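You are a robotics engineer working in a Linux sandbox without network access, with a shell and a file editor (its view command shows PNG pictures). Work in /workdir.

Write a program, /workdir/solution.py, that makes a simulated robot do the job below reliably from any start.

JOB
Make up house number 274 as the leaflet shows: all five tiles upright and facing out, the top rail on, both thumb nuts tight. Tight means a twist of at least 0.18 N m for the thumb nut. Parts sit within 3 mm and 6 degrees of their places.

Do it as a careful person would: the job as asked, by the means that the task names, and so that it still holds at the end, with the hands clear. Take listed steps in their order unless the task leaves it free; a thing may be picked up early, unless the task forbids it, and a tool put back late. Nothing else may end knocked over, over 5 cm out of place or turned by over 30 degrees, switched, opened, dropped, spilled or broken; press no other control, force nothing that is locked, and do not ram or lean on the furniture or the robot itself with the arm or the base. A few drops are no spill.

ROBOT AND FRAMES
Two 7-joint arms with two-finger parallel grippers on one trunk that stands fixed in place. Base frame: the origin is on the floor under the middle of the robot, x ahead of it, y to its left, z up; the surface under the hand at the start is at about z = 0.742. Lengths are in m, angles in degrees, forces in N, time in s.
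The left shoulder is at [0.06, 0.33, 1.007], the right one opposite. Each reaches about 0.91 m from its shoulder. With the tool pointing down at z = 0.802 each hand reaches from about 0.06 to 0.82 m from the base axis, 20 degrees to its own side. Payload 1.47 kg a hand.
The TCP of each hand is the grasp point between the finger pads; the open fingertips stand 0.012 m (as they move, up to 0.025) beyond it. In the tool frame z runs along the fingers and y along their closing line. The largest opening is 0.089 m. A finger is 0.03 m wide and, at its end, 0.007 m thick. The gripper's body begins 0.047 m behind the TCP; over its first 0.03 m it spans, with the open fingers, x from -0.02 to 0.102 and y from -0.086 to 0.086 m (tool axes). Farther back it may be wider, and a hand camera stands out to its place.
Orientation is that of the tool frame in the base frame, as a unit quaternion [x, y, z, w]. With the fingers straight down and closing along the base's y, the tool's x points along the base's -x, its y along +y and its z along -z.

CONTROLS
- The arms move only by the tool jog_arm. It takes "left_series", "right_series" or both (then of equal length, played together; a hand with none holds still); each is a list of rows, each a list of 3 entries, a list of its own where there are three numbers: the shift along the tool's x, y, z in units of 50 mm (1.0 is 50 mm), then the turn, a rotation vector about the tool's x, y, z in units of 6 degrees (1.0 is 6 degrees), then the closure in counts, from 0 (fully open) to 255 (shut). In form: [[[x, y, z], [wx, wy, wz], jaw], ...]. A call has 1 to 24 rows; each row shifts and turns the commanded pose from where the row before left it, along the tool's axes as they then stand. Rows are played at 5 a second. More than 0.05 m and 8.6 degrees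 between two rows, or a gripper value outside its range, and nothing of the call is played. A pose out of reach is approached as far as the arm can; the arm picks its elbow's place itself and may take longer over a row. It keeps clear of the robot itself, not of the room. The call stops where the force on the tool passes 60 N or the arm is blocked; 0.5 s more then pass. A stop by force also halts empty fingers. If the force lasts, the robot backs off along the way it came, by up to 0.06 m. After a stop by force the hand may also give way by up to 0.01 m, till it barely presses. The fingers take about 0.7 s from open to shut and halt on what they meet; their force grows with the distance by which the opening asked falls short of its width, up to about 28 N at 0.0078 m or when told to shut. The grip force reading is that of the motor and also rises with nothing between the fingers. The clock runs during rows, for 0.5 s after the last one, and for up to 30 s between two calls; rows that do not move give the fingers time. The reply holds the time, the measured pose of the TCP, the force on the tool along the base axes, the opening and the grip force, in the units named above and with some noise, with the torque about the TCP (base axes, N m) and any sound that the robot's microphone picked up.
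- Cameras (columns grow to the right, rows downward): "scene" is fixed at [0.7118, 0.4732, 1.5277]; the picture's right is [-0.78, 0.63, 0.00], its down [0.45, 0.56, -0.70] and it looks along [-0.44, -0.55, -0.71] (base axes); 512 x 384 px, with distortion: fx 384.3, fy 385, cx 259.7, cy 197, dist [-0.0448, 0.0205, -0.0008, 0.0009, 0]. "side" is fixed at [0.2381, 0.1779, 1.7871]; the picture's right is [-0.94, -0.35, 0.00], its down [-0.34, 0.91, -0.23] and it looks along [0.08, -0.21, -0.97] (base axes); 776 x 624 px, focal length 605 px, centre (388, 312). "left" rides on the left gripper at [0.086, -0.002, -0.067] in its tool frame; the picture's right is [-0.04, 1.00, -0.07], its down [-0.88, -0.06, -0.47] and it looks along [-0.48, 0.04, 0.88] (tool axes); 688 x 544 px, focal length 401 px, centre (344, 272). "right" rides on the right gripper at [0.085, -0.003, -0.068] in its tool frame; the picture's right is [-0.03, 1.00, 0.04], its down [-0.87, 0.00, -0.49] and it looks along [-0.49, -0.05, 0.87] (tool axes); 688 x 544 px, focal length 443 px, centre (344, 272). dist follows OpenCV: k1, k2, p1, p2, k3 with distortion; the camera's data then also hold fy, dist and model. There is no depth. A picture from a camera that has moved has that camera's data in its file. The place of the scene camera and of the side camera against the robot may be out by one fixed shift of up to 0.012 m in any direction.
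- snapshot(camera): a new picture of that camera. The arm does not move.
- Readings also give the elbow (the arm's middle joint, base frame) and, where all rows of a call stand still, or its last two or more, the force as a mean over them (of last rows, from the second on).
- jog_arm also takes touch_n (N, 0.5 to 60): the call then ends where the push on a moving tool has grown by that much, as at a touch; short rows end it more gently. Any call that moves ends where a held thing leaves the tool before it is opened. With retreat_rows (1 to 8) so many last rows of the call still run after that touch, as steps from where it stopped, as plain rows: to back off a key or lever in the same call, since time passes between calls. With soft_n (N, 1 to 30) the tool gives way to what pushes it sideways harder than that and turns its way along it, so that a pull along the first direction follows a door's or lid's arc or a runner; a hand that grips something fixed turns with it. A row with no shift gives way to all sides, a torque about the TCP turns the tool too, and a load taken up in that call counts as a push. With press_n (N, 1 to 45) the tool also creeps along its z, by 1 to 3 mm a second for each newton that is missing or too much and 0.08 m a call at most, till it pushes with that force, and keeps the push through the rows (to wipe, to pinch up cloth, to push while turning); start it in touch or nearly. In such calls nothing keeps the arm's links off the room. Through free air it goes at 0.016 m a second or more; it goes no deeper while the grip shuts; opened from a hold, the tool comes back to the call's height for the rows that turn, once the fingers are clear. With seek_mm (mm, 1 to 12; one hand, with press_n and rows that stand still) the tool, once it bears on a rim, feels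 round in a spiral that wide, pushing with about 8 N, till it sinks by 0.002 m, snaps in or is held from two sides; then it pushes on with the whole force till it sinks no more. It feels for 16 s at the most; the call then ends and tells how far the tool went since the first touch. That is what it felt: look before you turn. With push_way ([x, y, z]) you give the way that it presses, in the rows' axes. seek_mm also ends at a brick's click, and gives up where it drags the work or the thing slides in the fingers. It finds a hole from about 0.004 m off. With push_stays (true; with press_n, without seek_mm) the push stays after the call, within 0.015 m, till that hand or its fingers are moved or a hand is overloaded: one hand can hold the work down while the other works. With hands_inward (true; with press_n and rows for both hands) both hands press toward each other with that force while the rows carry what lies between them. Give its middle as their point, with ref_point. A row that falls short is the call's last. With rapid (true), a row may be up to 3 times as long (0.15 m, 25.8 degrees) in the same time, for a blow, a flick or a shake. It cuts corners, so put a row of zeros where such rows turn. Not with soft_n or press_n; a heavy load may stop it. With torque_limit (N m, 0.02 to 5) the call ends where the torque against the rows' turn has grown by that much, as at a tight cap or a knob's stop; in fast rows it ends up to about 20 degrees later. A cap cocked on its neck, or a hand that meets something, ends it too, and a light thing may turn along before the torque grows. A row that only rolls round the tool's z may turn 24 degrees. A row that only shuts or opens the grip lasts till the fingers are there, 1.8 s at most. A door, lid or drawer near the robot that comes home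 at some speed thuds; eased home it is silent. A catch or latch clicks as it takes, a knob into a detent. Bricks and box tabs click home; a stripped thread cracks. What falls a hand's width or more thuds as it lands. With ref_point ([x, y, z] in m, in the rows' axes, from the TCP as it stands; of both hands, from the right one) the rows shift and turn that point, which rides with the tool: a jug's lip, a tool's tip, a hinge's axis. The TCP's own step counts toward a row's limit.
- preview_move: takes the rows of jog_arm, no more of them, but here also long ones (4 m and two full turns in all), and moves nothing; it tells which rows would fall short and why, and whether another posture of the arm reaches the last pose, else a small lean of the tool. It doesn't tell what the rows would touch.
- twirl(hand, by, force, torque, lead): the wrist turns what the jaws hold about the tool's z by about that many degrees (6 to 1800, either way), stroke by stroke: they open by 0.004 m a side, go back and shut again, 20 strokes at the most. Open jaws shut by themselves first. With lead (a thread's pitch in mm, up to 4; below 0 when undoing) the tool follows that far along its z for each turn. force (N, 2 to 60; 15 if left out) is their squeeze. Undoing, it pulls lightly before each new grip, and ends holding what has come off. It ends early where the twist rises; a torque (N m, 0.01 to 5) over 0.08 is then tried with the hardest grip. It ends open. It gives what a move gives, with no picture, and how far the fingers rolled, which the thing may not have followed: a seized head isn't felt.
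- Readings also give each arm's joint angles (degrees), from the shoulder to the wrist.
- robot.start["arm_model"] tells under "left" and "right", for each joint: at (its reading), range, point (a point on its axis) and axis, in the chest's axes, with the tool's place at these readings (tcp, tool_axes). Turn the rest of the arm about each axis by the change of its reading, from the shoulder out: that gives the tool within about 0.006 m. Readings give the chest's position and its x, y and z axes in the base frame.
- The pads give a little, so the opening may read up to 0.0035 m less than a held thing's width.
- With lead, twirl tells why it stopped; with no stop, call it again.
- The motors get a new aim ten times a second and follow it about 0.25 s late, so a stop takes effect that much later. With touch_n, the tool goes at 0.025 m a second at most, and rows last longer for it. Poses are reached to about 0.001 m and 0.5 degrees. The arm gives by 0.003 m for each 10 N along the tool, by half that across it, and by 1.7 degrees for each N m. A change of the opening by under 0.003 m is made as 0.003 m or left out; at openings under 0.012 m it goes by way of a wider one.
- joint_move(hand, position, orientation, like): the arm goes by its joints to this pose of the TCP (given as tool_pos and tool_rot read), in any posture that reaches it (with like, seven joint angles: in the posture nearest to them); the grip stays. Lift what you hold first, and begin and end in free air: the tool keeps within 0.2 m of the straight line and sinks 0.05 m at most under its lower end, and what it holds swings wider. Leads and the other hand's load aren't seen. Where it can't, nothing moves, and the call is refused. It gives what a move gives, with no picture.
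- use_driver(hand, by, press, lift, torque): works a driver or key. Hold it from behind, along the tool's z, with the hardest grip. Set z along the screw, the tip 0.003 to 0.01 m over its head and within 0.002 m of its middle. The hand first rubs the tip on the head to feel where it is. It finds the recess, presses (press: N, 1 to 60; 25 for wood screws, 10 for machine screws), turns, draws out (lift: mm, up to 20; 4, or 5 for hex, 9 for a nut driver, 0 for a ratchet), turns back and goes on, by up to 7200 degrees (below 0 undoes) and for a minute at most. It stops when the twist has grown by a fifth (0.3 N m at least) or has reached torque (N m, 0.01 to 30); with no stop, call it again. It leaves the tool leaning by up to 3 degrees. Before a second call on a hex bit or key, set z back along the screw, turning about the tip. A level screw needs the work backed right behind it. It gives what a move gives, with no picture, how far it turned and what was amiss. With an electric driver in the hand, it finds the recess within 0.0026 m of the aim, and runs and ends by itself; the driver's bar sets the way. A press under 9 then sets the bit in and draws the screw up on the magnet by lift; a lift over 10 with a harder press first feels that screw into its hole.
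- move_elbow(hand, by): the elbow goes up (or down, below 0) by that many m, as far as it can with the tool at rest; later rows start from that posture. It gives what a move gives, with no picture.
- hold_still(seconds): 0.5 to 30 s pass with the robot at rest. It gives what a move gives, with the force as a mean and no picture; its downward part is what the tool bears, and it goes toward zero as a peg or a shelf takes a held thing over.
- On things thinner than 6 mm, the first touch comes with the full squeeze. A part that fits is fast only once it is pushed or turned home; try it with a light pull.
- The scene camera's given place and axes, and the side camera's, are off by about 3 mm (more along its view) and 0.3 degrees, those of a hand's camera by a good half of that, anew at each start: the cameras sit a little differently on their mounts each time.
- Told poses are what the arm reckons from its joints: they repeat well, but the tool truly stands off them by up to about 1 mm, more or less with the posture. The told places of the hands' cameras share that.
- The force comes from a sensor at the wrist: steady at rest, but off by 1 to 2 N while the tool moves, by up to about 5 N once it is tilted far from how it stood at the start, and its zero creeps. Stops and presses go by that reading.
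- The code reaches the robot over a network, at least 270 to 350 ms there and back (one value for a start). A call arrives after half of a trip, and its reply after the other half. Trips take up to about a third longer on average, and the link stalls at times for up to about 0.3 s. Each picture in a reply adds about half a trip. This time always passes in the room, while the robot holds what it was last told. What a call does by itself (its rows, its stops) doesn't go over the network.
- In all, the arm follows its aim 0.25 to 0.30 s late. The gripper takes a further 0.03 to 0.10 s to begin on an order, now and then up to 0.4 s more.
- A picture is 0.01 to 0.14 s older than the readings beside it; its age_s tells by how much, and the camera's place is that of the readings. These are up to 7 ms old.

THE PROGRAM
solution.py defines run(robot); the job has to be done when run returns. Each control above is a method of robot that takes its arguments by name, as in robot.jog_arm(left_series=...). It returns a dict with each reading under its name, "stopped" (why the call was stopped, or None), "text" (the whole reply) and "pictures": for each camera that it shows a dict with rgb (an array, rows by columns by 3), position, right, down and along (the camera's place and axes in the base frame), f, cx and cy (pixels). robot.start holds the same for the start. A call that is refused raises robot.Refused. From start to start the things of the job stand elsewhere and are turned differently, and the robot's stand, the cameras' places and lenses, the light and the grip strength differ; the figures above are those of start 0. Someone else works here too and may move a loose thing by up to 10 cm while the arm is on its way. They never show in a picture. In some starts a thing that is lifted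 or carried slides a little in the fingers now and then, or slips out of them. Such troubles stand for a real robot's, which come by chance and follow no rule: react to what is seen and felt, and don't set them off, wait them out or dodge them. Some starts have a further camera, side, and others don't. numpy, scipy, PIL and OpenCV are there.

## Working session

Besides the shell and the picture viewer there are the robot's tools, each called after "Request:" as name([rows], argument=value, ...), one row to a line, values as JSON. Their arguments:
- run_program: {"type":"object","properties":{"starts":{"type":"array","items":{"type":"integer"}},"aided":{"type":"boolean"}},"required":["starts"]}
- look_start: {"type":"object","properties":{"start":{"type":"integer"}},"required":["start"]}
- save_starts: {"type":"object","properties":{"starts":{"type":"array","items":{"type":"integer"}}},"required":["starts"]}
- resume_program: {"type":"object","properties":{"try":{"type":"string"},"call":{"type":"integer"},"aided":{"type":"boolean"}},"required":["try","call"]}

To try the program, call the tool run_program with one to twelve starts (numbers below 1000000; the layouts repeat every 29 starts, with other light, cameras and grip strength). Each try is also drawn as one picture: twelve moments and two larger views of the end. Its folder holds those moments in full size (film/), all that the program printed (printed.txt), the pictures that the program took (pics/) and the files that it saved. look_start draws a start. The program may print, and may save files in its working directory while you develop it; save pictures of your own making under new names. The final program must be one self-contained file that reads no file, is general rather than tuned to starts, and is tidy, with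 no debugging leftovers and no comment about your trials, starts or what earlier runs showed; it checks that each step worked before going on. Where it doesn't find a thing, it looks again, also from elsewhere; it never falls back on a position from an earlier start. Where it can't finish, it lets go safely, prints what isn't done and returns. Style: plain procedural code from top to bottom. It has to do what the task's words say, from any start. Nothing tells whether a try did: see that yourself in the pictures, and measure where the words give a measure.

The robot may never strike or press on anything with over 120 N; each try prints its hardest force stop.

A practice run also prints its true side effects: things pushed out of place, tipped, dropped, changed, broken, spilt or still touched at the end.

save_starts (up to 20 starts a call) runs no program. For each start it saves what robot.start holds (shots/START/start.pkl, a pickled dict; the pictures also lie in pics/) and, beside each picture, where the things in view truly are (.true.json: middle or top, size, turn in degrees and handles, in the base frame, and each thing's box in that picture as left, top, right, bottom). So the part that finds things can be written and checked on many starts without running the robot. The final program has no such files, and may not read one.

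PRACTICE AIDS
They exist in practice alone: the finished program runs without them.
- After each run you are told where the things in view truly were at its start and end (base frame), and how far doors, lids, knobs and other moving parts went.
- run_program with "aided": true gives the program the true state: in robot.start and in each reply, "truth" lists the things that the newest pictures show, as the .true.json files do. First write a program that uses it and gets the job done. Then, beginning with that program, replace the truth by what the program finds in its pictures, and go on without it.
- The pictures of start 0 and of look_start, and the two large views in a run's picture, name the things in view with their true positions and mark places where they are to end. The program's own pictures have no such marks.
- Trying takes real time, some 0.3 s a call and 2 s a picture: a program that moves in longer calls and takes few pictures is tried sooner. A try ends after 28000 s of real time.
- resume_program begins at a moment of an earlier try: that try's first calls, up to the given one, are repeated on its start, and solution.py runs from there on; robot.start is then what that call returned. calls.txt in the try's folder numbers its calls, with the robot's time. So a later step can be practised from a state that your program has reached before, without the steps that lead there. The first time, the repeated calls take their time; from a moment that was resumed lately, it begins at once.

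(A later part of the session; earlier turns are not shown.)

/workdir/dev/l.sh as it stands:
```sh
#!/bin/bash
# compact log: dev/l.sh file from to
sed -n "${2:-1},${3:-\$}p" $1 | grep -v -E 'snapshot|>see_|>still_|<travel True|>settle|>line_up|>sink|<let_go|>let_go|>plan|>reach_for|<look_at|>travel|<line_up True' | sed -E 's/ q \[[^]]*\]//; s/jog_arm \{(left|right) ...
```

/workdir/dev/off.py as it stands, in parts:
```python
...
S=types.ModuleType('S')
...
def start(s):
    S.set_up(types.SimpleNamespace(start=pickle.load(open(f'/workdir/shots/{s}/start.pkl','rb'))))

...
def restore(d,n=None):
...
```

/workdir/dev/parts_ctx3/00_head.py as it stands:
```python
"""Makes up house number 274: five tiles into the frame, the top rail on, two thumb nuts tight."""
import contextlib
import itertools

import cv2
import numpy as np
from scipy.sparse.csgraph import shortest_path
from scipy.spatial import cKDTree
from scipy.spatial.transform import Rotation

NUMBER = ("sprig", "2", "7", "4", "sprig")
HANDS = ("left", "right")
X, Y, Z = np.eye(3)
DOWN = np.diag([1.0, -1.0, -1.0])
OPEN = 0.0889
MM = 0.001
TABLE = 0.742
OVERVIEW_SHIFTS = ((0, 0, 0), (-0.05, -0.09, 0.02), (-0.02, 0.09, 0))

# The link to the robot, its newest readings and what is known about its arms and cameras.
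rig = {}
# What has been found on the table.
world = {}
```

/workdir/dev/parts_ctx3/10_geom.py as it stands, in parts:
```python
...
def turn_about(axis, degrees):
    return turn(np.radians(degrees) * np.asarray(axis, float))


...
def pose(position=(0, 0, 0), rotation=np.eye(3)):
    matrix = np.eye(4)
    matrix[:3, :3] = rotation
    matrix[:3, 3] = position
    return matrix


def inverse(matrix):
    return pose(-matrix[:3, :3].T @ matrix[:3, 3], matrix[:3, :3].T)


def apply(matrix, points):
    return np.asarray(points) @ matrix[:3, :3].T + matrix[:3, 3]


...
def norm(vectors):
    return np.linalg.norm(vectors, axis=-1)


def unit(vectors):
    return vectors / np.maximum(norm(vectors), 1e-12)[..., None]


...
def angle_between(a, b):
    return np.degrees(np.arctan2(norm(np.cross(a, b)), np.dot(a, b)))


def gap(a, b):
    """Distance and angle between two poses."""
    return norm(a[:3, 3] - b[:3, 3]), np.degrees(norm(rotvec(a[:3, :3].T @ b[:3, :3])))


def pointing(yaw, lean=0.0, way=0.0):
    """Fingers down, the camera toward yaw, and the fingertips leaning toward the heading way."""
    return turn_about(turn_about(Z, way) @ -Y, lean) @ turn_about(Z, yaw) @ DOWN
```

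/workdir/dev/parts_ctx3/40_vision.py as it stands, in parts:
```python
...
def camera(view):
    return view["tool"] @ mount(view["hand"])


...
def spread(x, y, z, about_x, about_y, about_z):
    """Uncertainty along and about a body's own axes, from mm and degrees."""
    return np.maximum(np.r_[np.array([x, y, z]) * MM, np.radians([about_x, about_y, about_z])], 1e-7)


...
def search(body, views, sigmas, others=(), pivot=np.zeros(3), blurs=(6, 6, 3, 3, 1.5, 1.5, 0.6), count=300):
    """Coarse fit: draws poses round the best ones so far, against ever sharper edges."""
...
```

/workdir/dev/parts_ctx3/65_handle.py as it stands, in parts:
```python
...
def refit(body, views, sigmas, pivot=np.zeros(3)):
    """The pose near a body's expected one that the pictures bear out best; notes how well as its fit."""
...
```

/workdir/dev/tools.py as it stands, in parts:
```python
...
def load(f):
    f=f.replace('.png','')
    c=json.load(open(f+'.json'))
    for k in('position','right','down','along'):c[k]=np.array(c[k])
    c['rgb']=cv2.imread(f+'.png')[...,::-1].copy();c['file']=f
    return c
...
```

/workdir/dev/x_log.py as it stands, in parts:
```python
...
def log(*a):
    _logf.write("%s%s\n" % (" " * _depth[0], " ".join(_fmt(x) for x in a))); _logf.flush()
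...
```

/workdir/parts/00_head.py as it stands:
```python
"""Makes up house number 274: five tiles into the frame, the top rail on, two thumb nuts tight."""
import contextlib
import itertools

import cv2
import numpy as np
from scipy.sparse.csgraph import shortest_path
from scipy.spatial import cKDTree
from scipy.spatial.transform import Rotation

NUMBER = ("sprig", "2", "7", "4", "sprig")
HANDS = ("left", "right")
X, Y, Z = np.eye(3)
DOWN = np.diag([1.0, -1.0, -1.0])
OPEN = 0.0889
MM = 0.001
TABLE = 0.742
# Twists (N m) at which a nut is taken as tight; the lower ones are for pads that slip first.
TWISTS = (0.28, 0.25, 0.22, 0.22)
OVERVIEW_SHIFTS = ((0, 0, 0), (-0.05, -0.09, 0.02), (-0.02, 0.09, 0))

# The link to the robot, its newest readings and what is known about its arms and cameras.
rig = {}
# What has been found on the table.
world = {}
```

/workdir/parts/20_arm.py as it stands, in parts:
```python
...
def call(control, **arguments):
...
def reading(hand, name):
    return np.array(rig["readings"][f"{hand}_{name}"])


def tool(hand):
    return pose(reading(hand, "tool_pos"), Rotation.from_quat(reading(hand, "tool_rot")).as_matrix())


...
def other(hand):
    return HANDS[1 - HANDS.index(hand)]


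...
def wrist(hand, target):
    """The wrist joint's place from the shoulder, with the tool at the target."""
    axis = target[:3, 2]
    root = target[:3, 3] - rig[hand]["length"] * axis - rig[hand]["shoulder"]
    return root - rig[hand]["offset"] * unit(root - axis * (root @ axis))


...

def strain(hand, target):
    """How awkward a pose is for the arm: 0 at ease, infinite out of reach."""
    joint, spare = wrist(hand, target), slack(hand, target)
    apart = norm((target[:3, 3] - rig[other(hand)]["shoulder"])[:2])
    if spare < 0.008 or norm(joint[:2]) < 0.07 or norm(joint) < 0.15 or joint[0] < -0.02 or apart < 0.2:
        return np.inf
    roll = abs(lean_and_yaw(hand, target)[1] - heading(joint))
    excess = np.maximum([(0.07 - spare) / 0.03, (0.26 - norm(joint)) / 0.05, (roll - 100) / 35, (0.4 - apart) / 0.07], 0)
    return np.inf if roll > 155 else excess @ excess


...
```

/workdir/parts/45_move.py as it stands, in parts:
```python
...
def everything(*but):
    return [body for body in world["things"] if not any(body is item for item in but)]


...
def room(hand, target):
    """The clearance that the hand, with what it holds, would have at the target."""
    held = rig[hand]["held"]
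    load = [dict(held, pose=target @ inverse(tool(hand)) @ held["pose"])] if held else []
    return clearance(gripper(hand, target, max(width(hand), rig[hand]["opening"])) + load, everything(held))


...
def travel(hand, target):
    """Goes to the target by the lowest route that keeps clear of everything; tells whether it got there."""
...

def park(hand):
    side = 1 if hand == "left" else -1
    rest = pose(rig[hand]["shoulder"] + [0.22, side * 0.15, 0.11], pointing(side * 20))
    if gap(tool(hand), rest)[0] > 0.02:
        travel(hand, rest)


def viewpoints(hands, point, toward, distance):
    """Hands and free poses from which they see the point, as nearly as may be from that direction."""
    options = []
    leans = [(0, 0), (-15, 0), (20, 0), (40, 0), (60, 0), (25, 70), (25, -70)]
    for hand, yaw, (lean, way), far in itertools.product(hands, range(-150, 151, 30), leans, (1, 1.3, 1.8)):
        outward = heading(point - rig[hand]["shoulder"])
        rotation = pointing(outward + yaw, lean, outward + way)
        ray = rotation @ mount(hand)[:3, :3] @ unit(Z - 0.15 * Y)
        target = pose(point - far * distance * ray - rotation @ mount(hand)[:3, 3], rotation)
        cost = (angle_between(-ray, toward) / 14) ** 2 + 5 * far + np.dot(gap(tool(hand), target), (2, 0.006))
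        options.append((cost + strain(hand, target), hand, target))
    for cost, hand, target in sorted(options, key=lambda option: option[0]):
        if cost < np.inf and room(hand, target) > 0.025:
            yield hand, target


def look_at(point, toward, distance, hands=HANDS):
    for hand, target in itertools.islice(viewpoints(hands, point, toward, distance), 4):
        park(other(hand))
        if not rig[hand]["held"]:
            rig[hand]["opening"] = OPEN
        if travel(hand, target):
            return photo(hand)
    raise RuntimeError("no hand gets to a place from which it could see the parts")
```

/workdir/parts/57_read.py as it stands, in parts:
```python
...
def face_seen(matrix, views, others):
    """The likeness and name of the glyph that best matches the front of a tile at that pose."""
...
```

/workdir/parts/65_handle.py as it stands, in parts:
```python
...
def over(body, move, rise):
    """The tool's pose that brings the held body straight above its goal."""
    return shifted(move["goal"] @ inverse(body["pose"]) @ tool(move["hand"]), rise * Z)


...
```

```bash
cd /workdir && c(){ f=runs/$1/log.txt; a=$(grep -n -m1 "#$2 " $f | cut -d: -f1); b=$(grep -n -m1 "#$3 " $f | cut -d: -f1); W=${4:-200} dev/l.sh $f $a $b; }; declare -f c > dev/c.sh; c 026_start102 137 142 330; echo; c 026_start89 146 148 330; c 026_start89 180 184; grep -A3 "#182 " runs/026_start89/log.txt | cut -c1-250; grep -B3 "#139 " runs/026_start102/log.txt | cut -c1-200;  grep -E "<show" runs/026_start102/log.txt runs/026_start89/log.txt -B12 | grep -E "see_in_hand" | sed -E 's/\{hold.*//' | cut -c1-130 | head -14
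```

```text
#137 j1} <523.9 -43.0 825.4 y-36.9 t10.1@142> w25.7 F [0.2, 0.1, 0.0] T [-0.01, 0.05, 0.0] 
<reach_for True TILE2<522.2 -42.8 777.6 y142.9 t0.0@52> fit0.72
#138 j2} <524.0 -43.0 825.4 y-36.9 t10.1@142> w8.1 F [0.0, 0.2, 0.0] T [0.0, 0.02, 0.0] 
#139 j4} <524.0 -42.5 860.5 y-36.9 t10.1@142> w7.7 F [-0.4, 0.3, -0.5] T [-0.04, -0.04, 0.0] 
<take True TILE2<522.2 -42.3 812.7 y142.9 t0.0@52> fit0.72
>deliver TILE2<522.2 -42.3 812.7 y142.9 t0.0@52> fit0.72  g
>set_tile TILE2<522.2 -42.3 812.7 y142.9 t0.0@52> fit0.72 
#140 j24} <525.8 -40.9 972.5 y-35.9 t9.9@141> w0.0 F [0.3, -0.1, 0.1] T [0.01, 0.05, 0.0] stopped in row 5 (left hand): the held thing left the tool; the commanded pose is now the measured one
<travel False
<set_tile None TILE2<524.3 -40.6 924.7 y143.8 t0.4@-150> fit0.72
<deliver False TILE2<524.3 -40.6 924.7 y143.8 t0.4@-150> fit0.72
#141 j2} <525.9 -40.7 972.3 y-35.9 t9.9@141> w13.9 F [0.0, 0.0, 0.2] T [0.0, 0.01, 0.0] heard: crash
#142 j4} <525.7 -40.5 1012.4 y-35.9 t9.9@141> w13.9 F [-0.3, 0.3, -0.3] T [-0.04, -0.03, 0.0] 

#146 j2} <447.9 -16.3 835.7 y110.8 t40.0@111> w7.7 F [0.0, 0.5, 0.2] T [-0.01, 0.02, 0.01] 
#147 j4} <447.3 -16.1 871.0 y111.0 t40.0@110> w0.0 F [0.0, 0.5, 0.0] T [0.0, 0.05, 0.01] stopped in row 4 (right hand): the held thing left the tool; the commanded pose is now the measured one
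<take False TILE4<444.7 -9.6 823.2 y111.0 t0.1@-24> fit0.74
#148 j2} <447.3 -16.1 870.8 y110.8 t40.0@111> w13.9 F [0.1, 0.5, 0.1] T [0.01, 0.05, 0.02] 
#180 j2} <445.0 -10.8 836.5 y111.7 t29.9@111> w7.7 F [0.0, 0.6, 0.4] T [-0.06, 0.03, 0.01] 
#181 j4} <444.7 -10.9 871.7 y111.7 t29.9@111> w7.7 F [0.0, 0.8, -0.4] T [-0.06, 0.03, 0.0] 
<take True TILE4<444.2 -8.9 822.9 y111.5 t0.2@-159> fit0.74
>deliver TILE4<444.2 -8.9 822.9 y111.5 t0.2@-159> fit0.74  g
>set_tile TILE4<444.2 -8.9 822.9 y111.5 t0.2@-159> fit0.74 
#182 j24} <541.4 -54.8 983.6 y59.3 t11.6@92> w7.7 F [0.1, 0.6, 0.0] T [-0.07, 0.03, 0.01] right hand out of reach, approached as far as the arm can: row 13 (row 13: joint 6 at its end (1 is at the sho
#183 jog_arm REFUSED row 1 steps farther than a row can; nothing moved
<travel False
<set_tile None TILE4<529.7 -65.3 937.4 y62.5 t21.0@43> fit0.74
>show TILE4<529.7 -65.3 937.4 y62.5 t21.0@43> fit0.74 
#184 j18} <592.4 -151.1 983.1 y-16.5 t28.5@-18> w7.7 F [0.0, 0.5, -0.2] T [-0.03, 0.0, -0.02] right hand out of reach, approached as far as the arm can: row 16 (row 16: joint 6, 7 at its end (1 is at 
    #182 jog_arm {right_series=24} <541.4 -54.8 983.6 y59.3 t11.6@92> w7.7 F [0.1, 0.6, 0.0] T [-0.07, 0.03, 0.01] q [27, 60, -13, 24, -158, -93, 143] right hand out of reach, approached as far as the arm can: row 13 (row 13: joint 6 at its end (1 is
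    #183 jog_arm REFUSED row 1 steps farther than a row can; nothing moved
   <travel False
  <set_tile None TILE4<529.7 -65.3 937.4 y62.5 t21.0@43> fit0.74
   #137 jog_arm {left_series=1} <523.9 -43.0 825.4 y-36.9 t10.1@142> w25.7 F [0.2, 0.1, 0.0] T [-0.01, 0.05, 0.0] q [26, 42, 17, 81, -12, 69, 8] 
  <reach_for True TILE2<522.2 -42.8 777.6 y142.9 t0.0@52> fit0.72
  #138 jog_arm {left_series=2} <524.0 -43.0 825.4 y-36.9 t10.1@142> w8.1 F [0.0, 0.2, 0.0] T [0.0, 0.02, 0.0] q [26, 42, 17, 81, -12, 69, 9] 
  #139 jog_arm {left_series=4} <524.0 -42.5 860.5 y-36.9 t10.1@142> w7.7 F [-0.4, 0.3, -0.5] T [-0.04, -0.04, 0.0] q [26, 40, 18, 79, -11, 74, 8] 
runs/026_start102/log.txt-   >see_in_hand TILEsprig<559.9 131.9 916.6 y160.5 t0.1@-165> fit0.79 
runs/026_start102/log.txt-   <see_in_hand None TILEsprig<558.0 132.6 913.3 y160.6 t6.0@-19> fit0.51
runs/026_start102/log.txt-   >see_in_hand TILEsprig<556.9 132.8 914.2 y160.3 t6.0@-17> fit0.51 
runs/026_start102/log.txt-   <see_in_hand None TILEsprig<555.0 133.9 901.8 y160.3 t8.7@-23> fit0.83
runs/026_start102/log.txt-   >see_in_hand TILE2<559.1 135.5 916.4 y-19.8 t0.5@-102> fit0.61 
runs/026_start102/log.txt-   <see_in_hand None TILE2<575.8 129.6 931.0 y-19.8 t11.9@163> fit0.48
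runs/026_start102/log.txt-   >see_in_hand TILE2<576.0 128.8 931.3 y-19.9 t11.8@159> fit0.48 
runs/026_start102/log.txt-   <see_in_hand None TILE2<575.7 128.9 931.9 y-19.9 t11.9@159> fit0.48
runs/026_start102/log.txt-   >see_in_hand TILE2<575.4 129.6 932.8 y-19.8 t11.7@161> fit0.48 
runs/026_start102/log.txt-   <see_in_hand None TILE2<576.4 129.2 933.4 y-19.8 t11.9@161> fit0.48
runs/026_start102/log.txt-   >see_in_hand TILE2<577.5 129.2 932.5 y-19.4 t12.2@161> fit0.48 
runs/026_start102/log.txt-   <see_in_hand None TILE2<577.7 129.2 932.5 y-19.4 t13.6@161> fit0.50
runs/026_start89/log.txt-   >see_in_hand TILEsprig<596.2 -154.6 919.3 y-109.7 t0.4@168> fit0.72 
runs/026_start89/log.txt-   <see_in_hand None TILEsprig<597.7 -154.9 912.6 y-109.7 t2.3@164> fit0.76
```

```bash
cd /workdir
python3 - <<'E'
import re,glob
for d in sorted(glob.glob('/workdir/runs/026*')):
    rows=[]
    for l in open(d+'/log.txt'):
        m=re.search(r'#(\d+) (\w+) \{(?:hand=)?(\w).*?(<[^>]*>) w.* q \[([^]]*)\]',l)
        if m:rows.append((int(m[1]),m[2][:4],m[3],m[4],eval(m[5])))
    q=[r[4] for r in rows];print(d[-9:],'q5',min(x[4] for x in q),max(x[4] for x in q),'q6',min(x[5] for x in q),max(x[5] for x in q),'q3',min(x[2] for x in q),max(x[2] for x in q),'short',sum('out of reach' in l and 'jog_arm' in l for l in open(d+'/log.txt')))
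    if d.endswith('t89'):
        k=next(i for i,r in enumerate(rows) if abs(r[4][4])>120)
        for r in [r for r in rows[k-6:k+14] if r[2]==rows[k][2]][:12]:print('   ',*r)
E
python3 - <<'E'
import pickle,numpy as np
s=pickle.load(open('/workdir/shots/0/start.pkl','rb'));m=s['arm_model']['right']
for k in ('at','range'):print(k,np.round(m[k]).tolist())
print(np.round(s['arm_model']['left']['range']).tolist())
E
```

```text
_start100 q5 -82 163 q6 -95 102 q3 -168 130 short 0
_start102 q5 -51 177 q6 -6 118 q3 -30 174 short 2
_start104 q5 -50 29 q6 -42 106 q3 -46 77 short 0
_start106 q5 -166 158 q6 -39 107 q3 -48 176 short 0
_start114 q5 -166 148 q6 -42 105 q3 -46 163 short 0
6_start88 q5 -42 31 q6 -4 97 q3 -38 57 short 0
6_start89 q5 -176 26 q6 -96 101 q3 -136 85 short 57
    127 jog_ r <725.2 -105.2 924.9 y129.1 t19.9@-50> (1, 58, 53, 55, -63, 86, -85)
    129 jog_ r <725.3 -105.6 913.6 y129.0 t19.8@-51> (-1, 59, 56, 56, -65, 85, -84)
    130 jog_ r <725.9 -105.6 895.3 y129.1 t19.8@-50> (-1, 60, 55, 58, -66, 83, -83)
    131 jog_ r <726.0 -105.8 851.7 y129.1 t19.8@-50> (-2, 62, 53, 61, -67, 79, -81)
    132 jog_ r <725.1 -105.9 851.9 y129.0 t19.9@-50> (-2, 62, 53, 61, -67, 79, -80)
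    133 jog_ r <725.2 -105.9 891.3 y129.1 t19.8@-50> (-1, 59, 54, 58, -65, 82, -83)
    134 jog_ r <583.0 -168.3 913.7 y-26.0 t59.0@18> (-69, 38, 83, 135, -145, 26, 140)
    135 jog_ r <580.0 -169.8 913.4 y-30.5 t60.2@18> (-71, 40, 85, 136, -148, 28, 142)
    136 move r <580.0 -169.4 913.8 y-30.6 t60.4@18> (-64, 22, 79, 133, -160, 20, 170)
    138 jog_ r <445.6 -16.3 913.4 y110.8 t40.0@110> (-2, 40, 31, 86, -156, -59, 79)
    139 jog_ r <445.8 -15.4 885.3 y110.7 t40.1@110> (-1, 42, 28, 88, -154, -57, 75)
    141 jog_ r <447.6 -15.9 860.4 y110.7 t40.0@110> (-1, 45, 28, 88, -154, -55, 73)
6_start99 q5 -160 26 q6 -40 115 q3 -65 87 short 0
at [99.0, -28.0, -67.0, 115.0, -26.0, 78.0, -139.0]
range [[-175.0, 175.0], [-116.0, 118.0], [-175.0, 175.0], [-3.0, 181.0], [-175.0, 175.0], [-95.0, 178.0], [-175.0, 175.0]]
[[-175.0, 175.0], [-116.0, 118.0], [-175.0, 175.0], [-3.0, 181.0], [-175.0, 175.0], [-95.0, 178.0], [-175.0, 175.0]]
```

```bash
cd /workdir && cat > dev/t11.py <<'E'
from off import *
import re
start(0);S0=S.rig['robot'].start
def fk(h,q):
    m=S0['arm_model'][h];T=np.eye(4);P=[];A=[]
    for a,p,ax,x in zip(m['at'],m['point'],m['axis'],q):
        P.append(S.apply(T,p));A.append(T[:3,:3]@ax);T=T@S.pose(p,S.turn_about(ax,x-a))@S.pose(-np.array(p))
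    return S.pose(S0['chest position'])@T@S.pose(m['tcp'],np.array(m['tool_axes']).T),np.array(P),np.array(A)
for h in S.HANDS:print(h,np.round(S0['arm_model'][h]['axis'][0],2),S.rig[h]['upper'],S.rig[h]['fore'],S.rig[h]['length'])
R=[]
for d in sorted(glob.glob('runs/026*')):
    for l in open(d+'/log.txt'):
        m=re.search(r'#(\d+) (\w+) \{(?:hand=)?(left|right).*?(<[^>]*>) w.* q \[([^]]*)\]',l)
        if m:R.append((m[2],m[3],m[4],eval(m[5])))
print(*[ (r[1],r[3]) for r in R if r[0]=='move_elbow' and re.match(r'<2[78]\d\.\d -?4[78]',r[2])][::9],sep='\n')
for r in [r for r in R if abs(r[3][4])<12][::60]:
    h=r[1];T,P,A=fk(h,r[3]);j=S.wrist(h,T);n=S.norm(j);u,f=S.rig[h]['upper'],S.rig[h]['fore']
    phi=np.degrees(np.arccos((n*n+f*f-u*u)/(2*n*f))-np.arcsin(j[2]/n))
    print(r[2],r[3],'phi %.0f true %.0f'%(phi,np.degrees(np.arcsin(abs(A[4][2])))))
E
python3 dev/t11.py; grep -A40 -m4 ">is_home TILE2" runs/026_start106/log.txt | grep -E "snapshot" | head -3
```

```text
left [ 0.  0. -1.] 0.29770082297501294 0.35118828283415154 0.24686756
right [0. 0. 1.] 0.2976832880764387 0.3511821607086556 0.24674730000000003
('left', (-6, -43, -17, 126, -12, 95, 1))
('right', (-171, 47, 156, 126, -18, 98, 9))
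('left', (-173, 46, 156, 126, -17, 98, 8))
('right', (86, 18, -136, 105, -168, -88, 148))
<342.3 -115.6 1120.3 y180.0 t0.1@0> (45, -23, -6, 114, -2, 89, -140) phi -12 true 1
<401.3 182.2 830.1 y-36.4 t9.8@-37> (11, -10, 13, 156, 11, 24, -22) phi 44 true 56
<602.2 279.3 875.2 y-105.1 t0.6@-120> (-11, 21, 18, 107, -7, 54, -95) phi 24 true 37
<629.2 144.7 926.2 y135.5 t4.2@-43> (6, 24, 14, 93, -4, 59, 156) phi 14 true 26
<674.1 107.6 902.4 y135.1 t21.9@-43> (2, 27, 18, 100, 2, 34, 150) phi 23 true 35
<748.9 -24.4 887.7 y-51.3 t40.1@-52> (5, 49, 28, 80, 3, 20, -36) phi 23 true 33
<587.4 186.8 876.4 y68.4 t0.7@52> (4, 20, 12, 107, -6, 53, 88) phi 24 true 36
<767.8 -54.9 882.4 y-22.0 t40.0@-21> (56, 57, -46, 75, 7, 33, 52) phi 20 true 25
<280.3 -480.3 1116.9 y-19.7 t0.1@-99> (-16, -41, -11, 126, -7, 94, -5) phi -16 true 4
<753.8 -187.6 901.6 y46.0 t20.4@45> (0, 40, 12, 78, 7, 47, -42) phi 15 true 27
<272.5 319.3 1117.7 y-58.5 t9.3@34> (12, -56, 0, 136, -7, 94, -48) phi -22 true 10
<593.7 -27.8 885.0 y94.6 t0.1@-132> (29, 32, 1, 86, -1, 62, -65) phi 15 true 28
<581.4 119.2 874.8 y-40.1 t0.5@-136> (11, 24, 13, 102, -6, 55, -14) phi 23 true 35
<417.1 -253.2 1135.7 y-52.9 t15.8@0> (17, -33, -2, 124, -5, 74, 68) phi -12 true 1
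<279.8 -480.7 1115.9 y-19.9 t0.3@106> (-22, -40, -8, 126, -5, 94, -8) phi -16 true 4
   #122 snapshot {camera=left} 
   #124 snapshot {camera=left} 
   #126 snapshot {camera=left} 
```

```bash
cd /workdir && python3 - <<'E'
p='/workdir/parts/20_arm.py'; s=open(p).read()
s=s.replace('''def strain(hand, target):''','''def wrist_bend(hand, target):
    """How far the tool points below the line of the forearm, with the elbow up; near 0 the wrist may flip over."""
    joint, upper, fore = wrist(hand, target), rig[hand]["upper"], rig[hand]["fore"]
    dip = np.arccos((joint @ joint + fore ** 2 - upper ** 2) / (2 * norm(joint) * fore)) - np.arcsin(unit(joint)[2])
    return np.degrees(np.arctan2(-target[2, 2], target[:2, 2] @ unit(joint[:2])) - dip) - FOREARM_KINK


def strain(hand, target):''')
s=s.replace('''    excess = np.maximum([(0.07 - spare) / 0.03, (0.26 - norm(joint)) / 0.05, (roll - 100) / 35, (0.4 - apart) / 0.07], 0)
''','''    excess = np.maximum([(0.07 - spare) / 0.03, (0.26 - norm(joint)) / 0.05, (roll - 100) / 35, (0.4 - apart) / 0.07,
                         (12 - wrist_bend(hand, target)) / 12], 0)
''')
open(p,'w').write(s)
p='/workdir/parts/00_head.py'; s=open(p).read()
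s=s.replace('TABLE = 0.742\n','TABLE = 0.742\nFOREARM_KINK = 12.5\nEASY_POSTURE = [-20, -42, 0, 126, 0, 95, 0]\n')
open(p,'w').write(s)
p='/workdir/parts/45_move.py'; s=open(p).read()
s=s.replace('''def viewpoints(''','''def get_ready(hand, opening):
    """Clears the way for an empty hand, and unwinds its arm if the shoulder or the wrist has flipped over."""
    park(other(hand))
    if np.any(np.abs(reading(hand, "joint angles")[[0, 2, 4]]) > (145, 125, 115)):
        park(hand)
        if room(hand, tool(hand)) > 0.03 and tool(hand)[2, 3] > world["table"] + 0.25:
            with contextlib.suppress(rig["robot"].Refused):
                call("joint_move", hand=hand, position=resting(hand)[:3, 3].tolist(), like=EASY_POSTURE,
                     orientation=Rotation.from_matrix(resting(hand)[:3, :3]).as_quat().tolist())
    rig[hand]["opening"] = opening


def viewpoints(''')
s=s.replace('''def park(hand):
    side = 1 if hand == "left" else -1
    rest = pose(rig[hand]["shoulder"] + [0.22, side * 0.15, 0.11], pointing(side * 20))
    if gap(tool(hand), rest)[0] > 0.02:
        travel(hand, rest)
''','''def resting(hand):
    side = 1 if hand == "left" else -1
    return pose(rig[hand]["shoulder"] + [0.22, side * 0.15, 0.11], pointing(side * 20))


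def park(hand):
    for _ in range(2):
        if gap(tool(hand), resting(hand))[0] > 0.02:
            travel(hand, resting(hand))
''')
s=s.replace('''        park(other(hand))
        if not rig[hand]["held"]:
            rig[hand]["opening"] = OPEN
''','''        get_ready(hand, OPEN)
''')
s=s.replace("leans = [(0, 0), (-15, 0), (20, 0), (40, 0), (60, 0), (25, 70), (25, -70)]","leans = [(0, 0), (-15, 0), (15, 0), (30, 0), (45, 0), (25, 70), (25, -70)]")
open(p,'w').write(s)
p='/workdir/parts/55_survey.py'; s=open(p).read()
s=s.replace('''        park(other(hand))
        rig[hand]["opening"] = OPEN
''','''        get_ready(hand, OPEN)
''')
open(p,'w').write(s)
p='/workdir/parts/65_handle.py'; s=open(p).read()
s=s.replace('''    park(other(hand))
    rig[hand]["opening"] = move["opening"]
''','''    get_ready(hand, move["opening"])
''')
open(p,'w').write(s)
E
cat > dev/t14.py <<'E'
from off import *
import re
# replay of is_home looks
for d in sys.argv[1:]:
    o=[];cur=None
    for l in open(d+'/log.txt'):
        m=re.search(r'>is_home (\w+)<(\S+) (\S+) (\S+)',l)
        if m:cur=m
        if '<is_home' in l:cur=None
        m=re.search(r'#(\d+) snapshot',l)
        if m and cur:
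            v=restore(d,int(m[1]));b=min(S.everything(),key=lambda b:S.norm(b['pose'][:3,3]*1000-[float(cur[k]) for k in(2,3,4)]))
            M=S.refit(b,[v],S.spread(1.5,.4,3,0,.5,0) if b['shape'] is not S.NUT else S.spread(1,1,3,0,0,0));D=(S.inverse(b['pose'])@M)[:3,3]*1000
            ray=S.unit(M[:3,3]-S.camera(v)[:3,3])
            o.append('%s#%s %.2f z%.1f a%d'%(cur[1][-2:],m[1],b['fit'],D[2],S.angle_between(ray,-S.Z))+(' %.2f%s'%S.face_seen(M,[v],[]) if 'face' in b else '')[:6])
    print(d[-9:],' | '.join(o))
E
python3 dev/t14.py runs/026_start{106,114,100,104,88}; python3 dev/crop.py 026_start106 FRAME 0 1.5 450 3 122r 124r 126r
```

```text
_start106 ig#74 0.76 z2.3 a43 0.96s | ig#97 0.81 z1.6 a52 0.97s | E2#122 0.71 z-8.3 a41 0.484 | E2#124 0.71 z-7.0 a44 0.494 | E2#126 0.56 z-6.9 a48 0.474
_start114 ig#51 0.74 z0.5 a43 0.97s | ig#93 0.76 z-0.2 a40 0.96s | E2#113 0.85 z0.6 a43 0.962 | E7#138 0.66 z0.4 a50 0.967 | E4#162 0.75 z0.4 a50 0.964 | IL#187 0.78 z1.3 a50 | UT#269 0.83 z0.7 a43 | UT#352 0.87 z0.7 a40
_start100 ig#53 0.84 z0.2 a45 0.97s | ig#102 0.81 z0.0 a39 0.97s | E2#127 0.84 z0.1 a45 0.972 | E7#147 0.75 z0.3 a46 0.967 | E4#169 0.80 z0.9 a39 0.974 | IL#195 0.75 z1.1 a47 | UT#258 0.82 z0.3 a45 | UT#358 0.87 z1.1 a49
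_start104 ig#51 0.78 z0.6 a45 0.97s | ig#102 0.75 z-0.8 a41 0.96s | E2#147 0.84 z1.0 a45 0.972 | E7#169 0.83 z1.0 a45 0.967 | E4#193 0.72 z-0.4 a40 0.974 | IL#221 0.48 z0.7 a41 | UT#293 0.85 z0.2 a45 | UT#385 0.80 z0.1 a41
6_start88 ig#61 0.85 z-0.9 a45 0.97s | ig#83 0.76 z0.3 a56 0.96s | E2#106 0.86 z-1.2 a40 0.972 | E7#130 0.84 z-0.4 a46 0.957 | E4#152 0.85 z-0.5 a40 0.974 | IL#179 0.63 z-0.8 a46 | UT#281 0.86 z-0.7 a49 | UT#348 0.83 z0.2 a56
```

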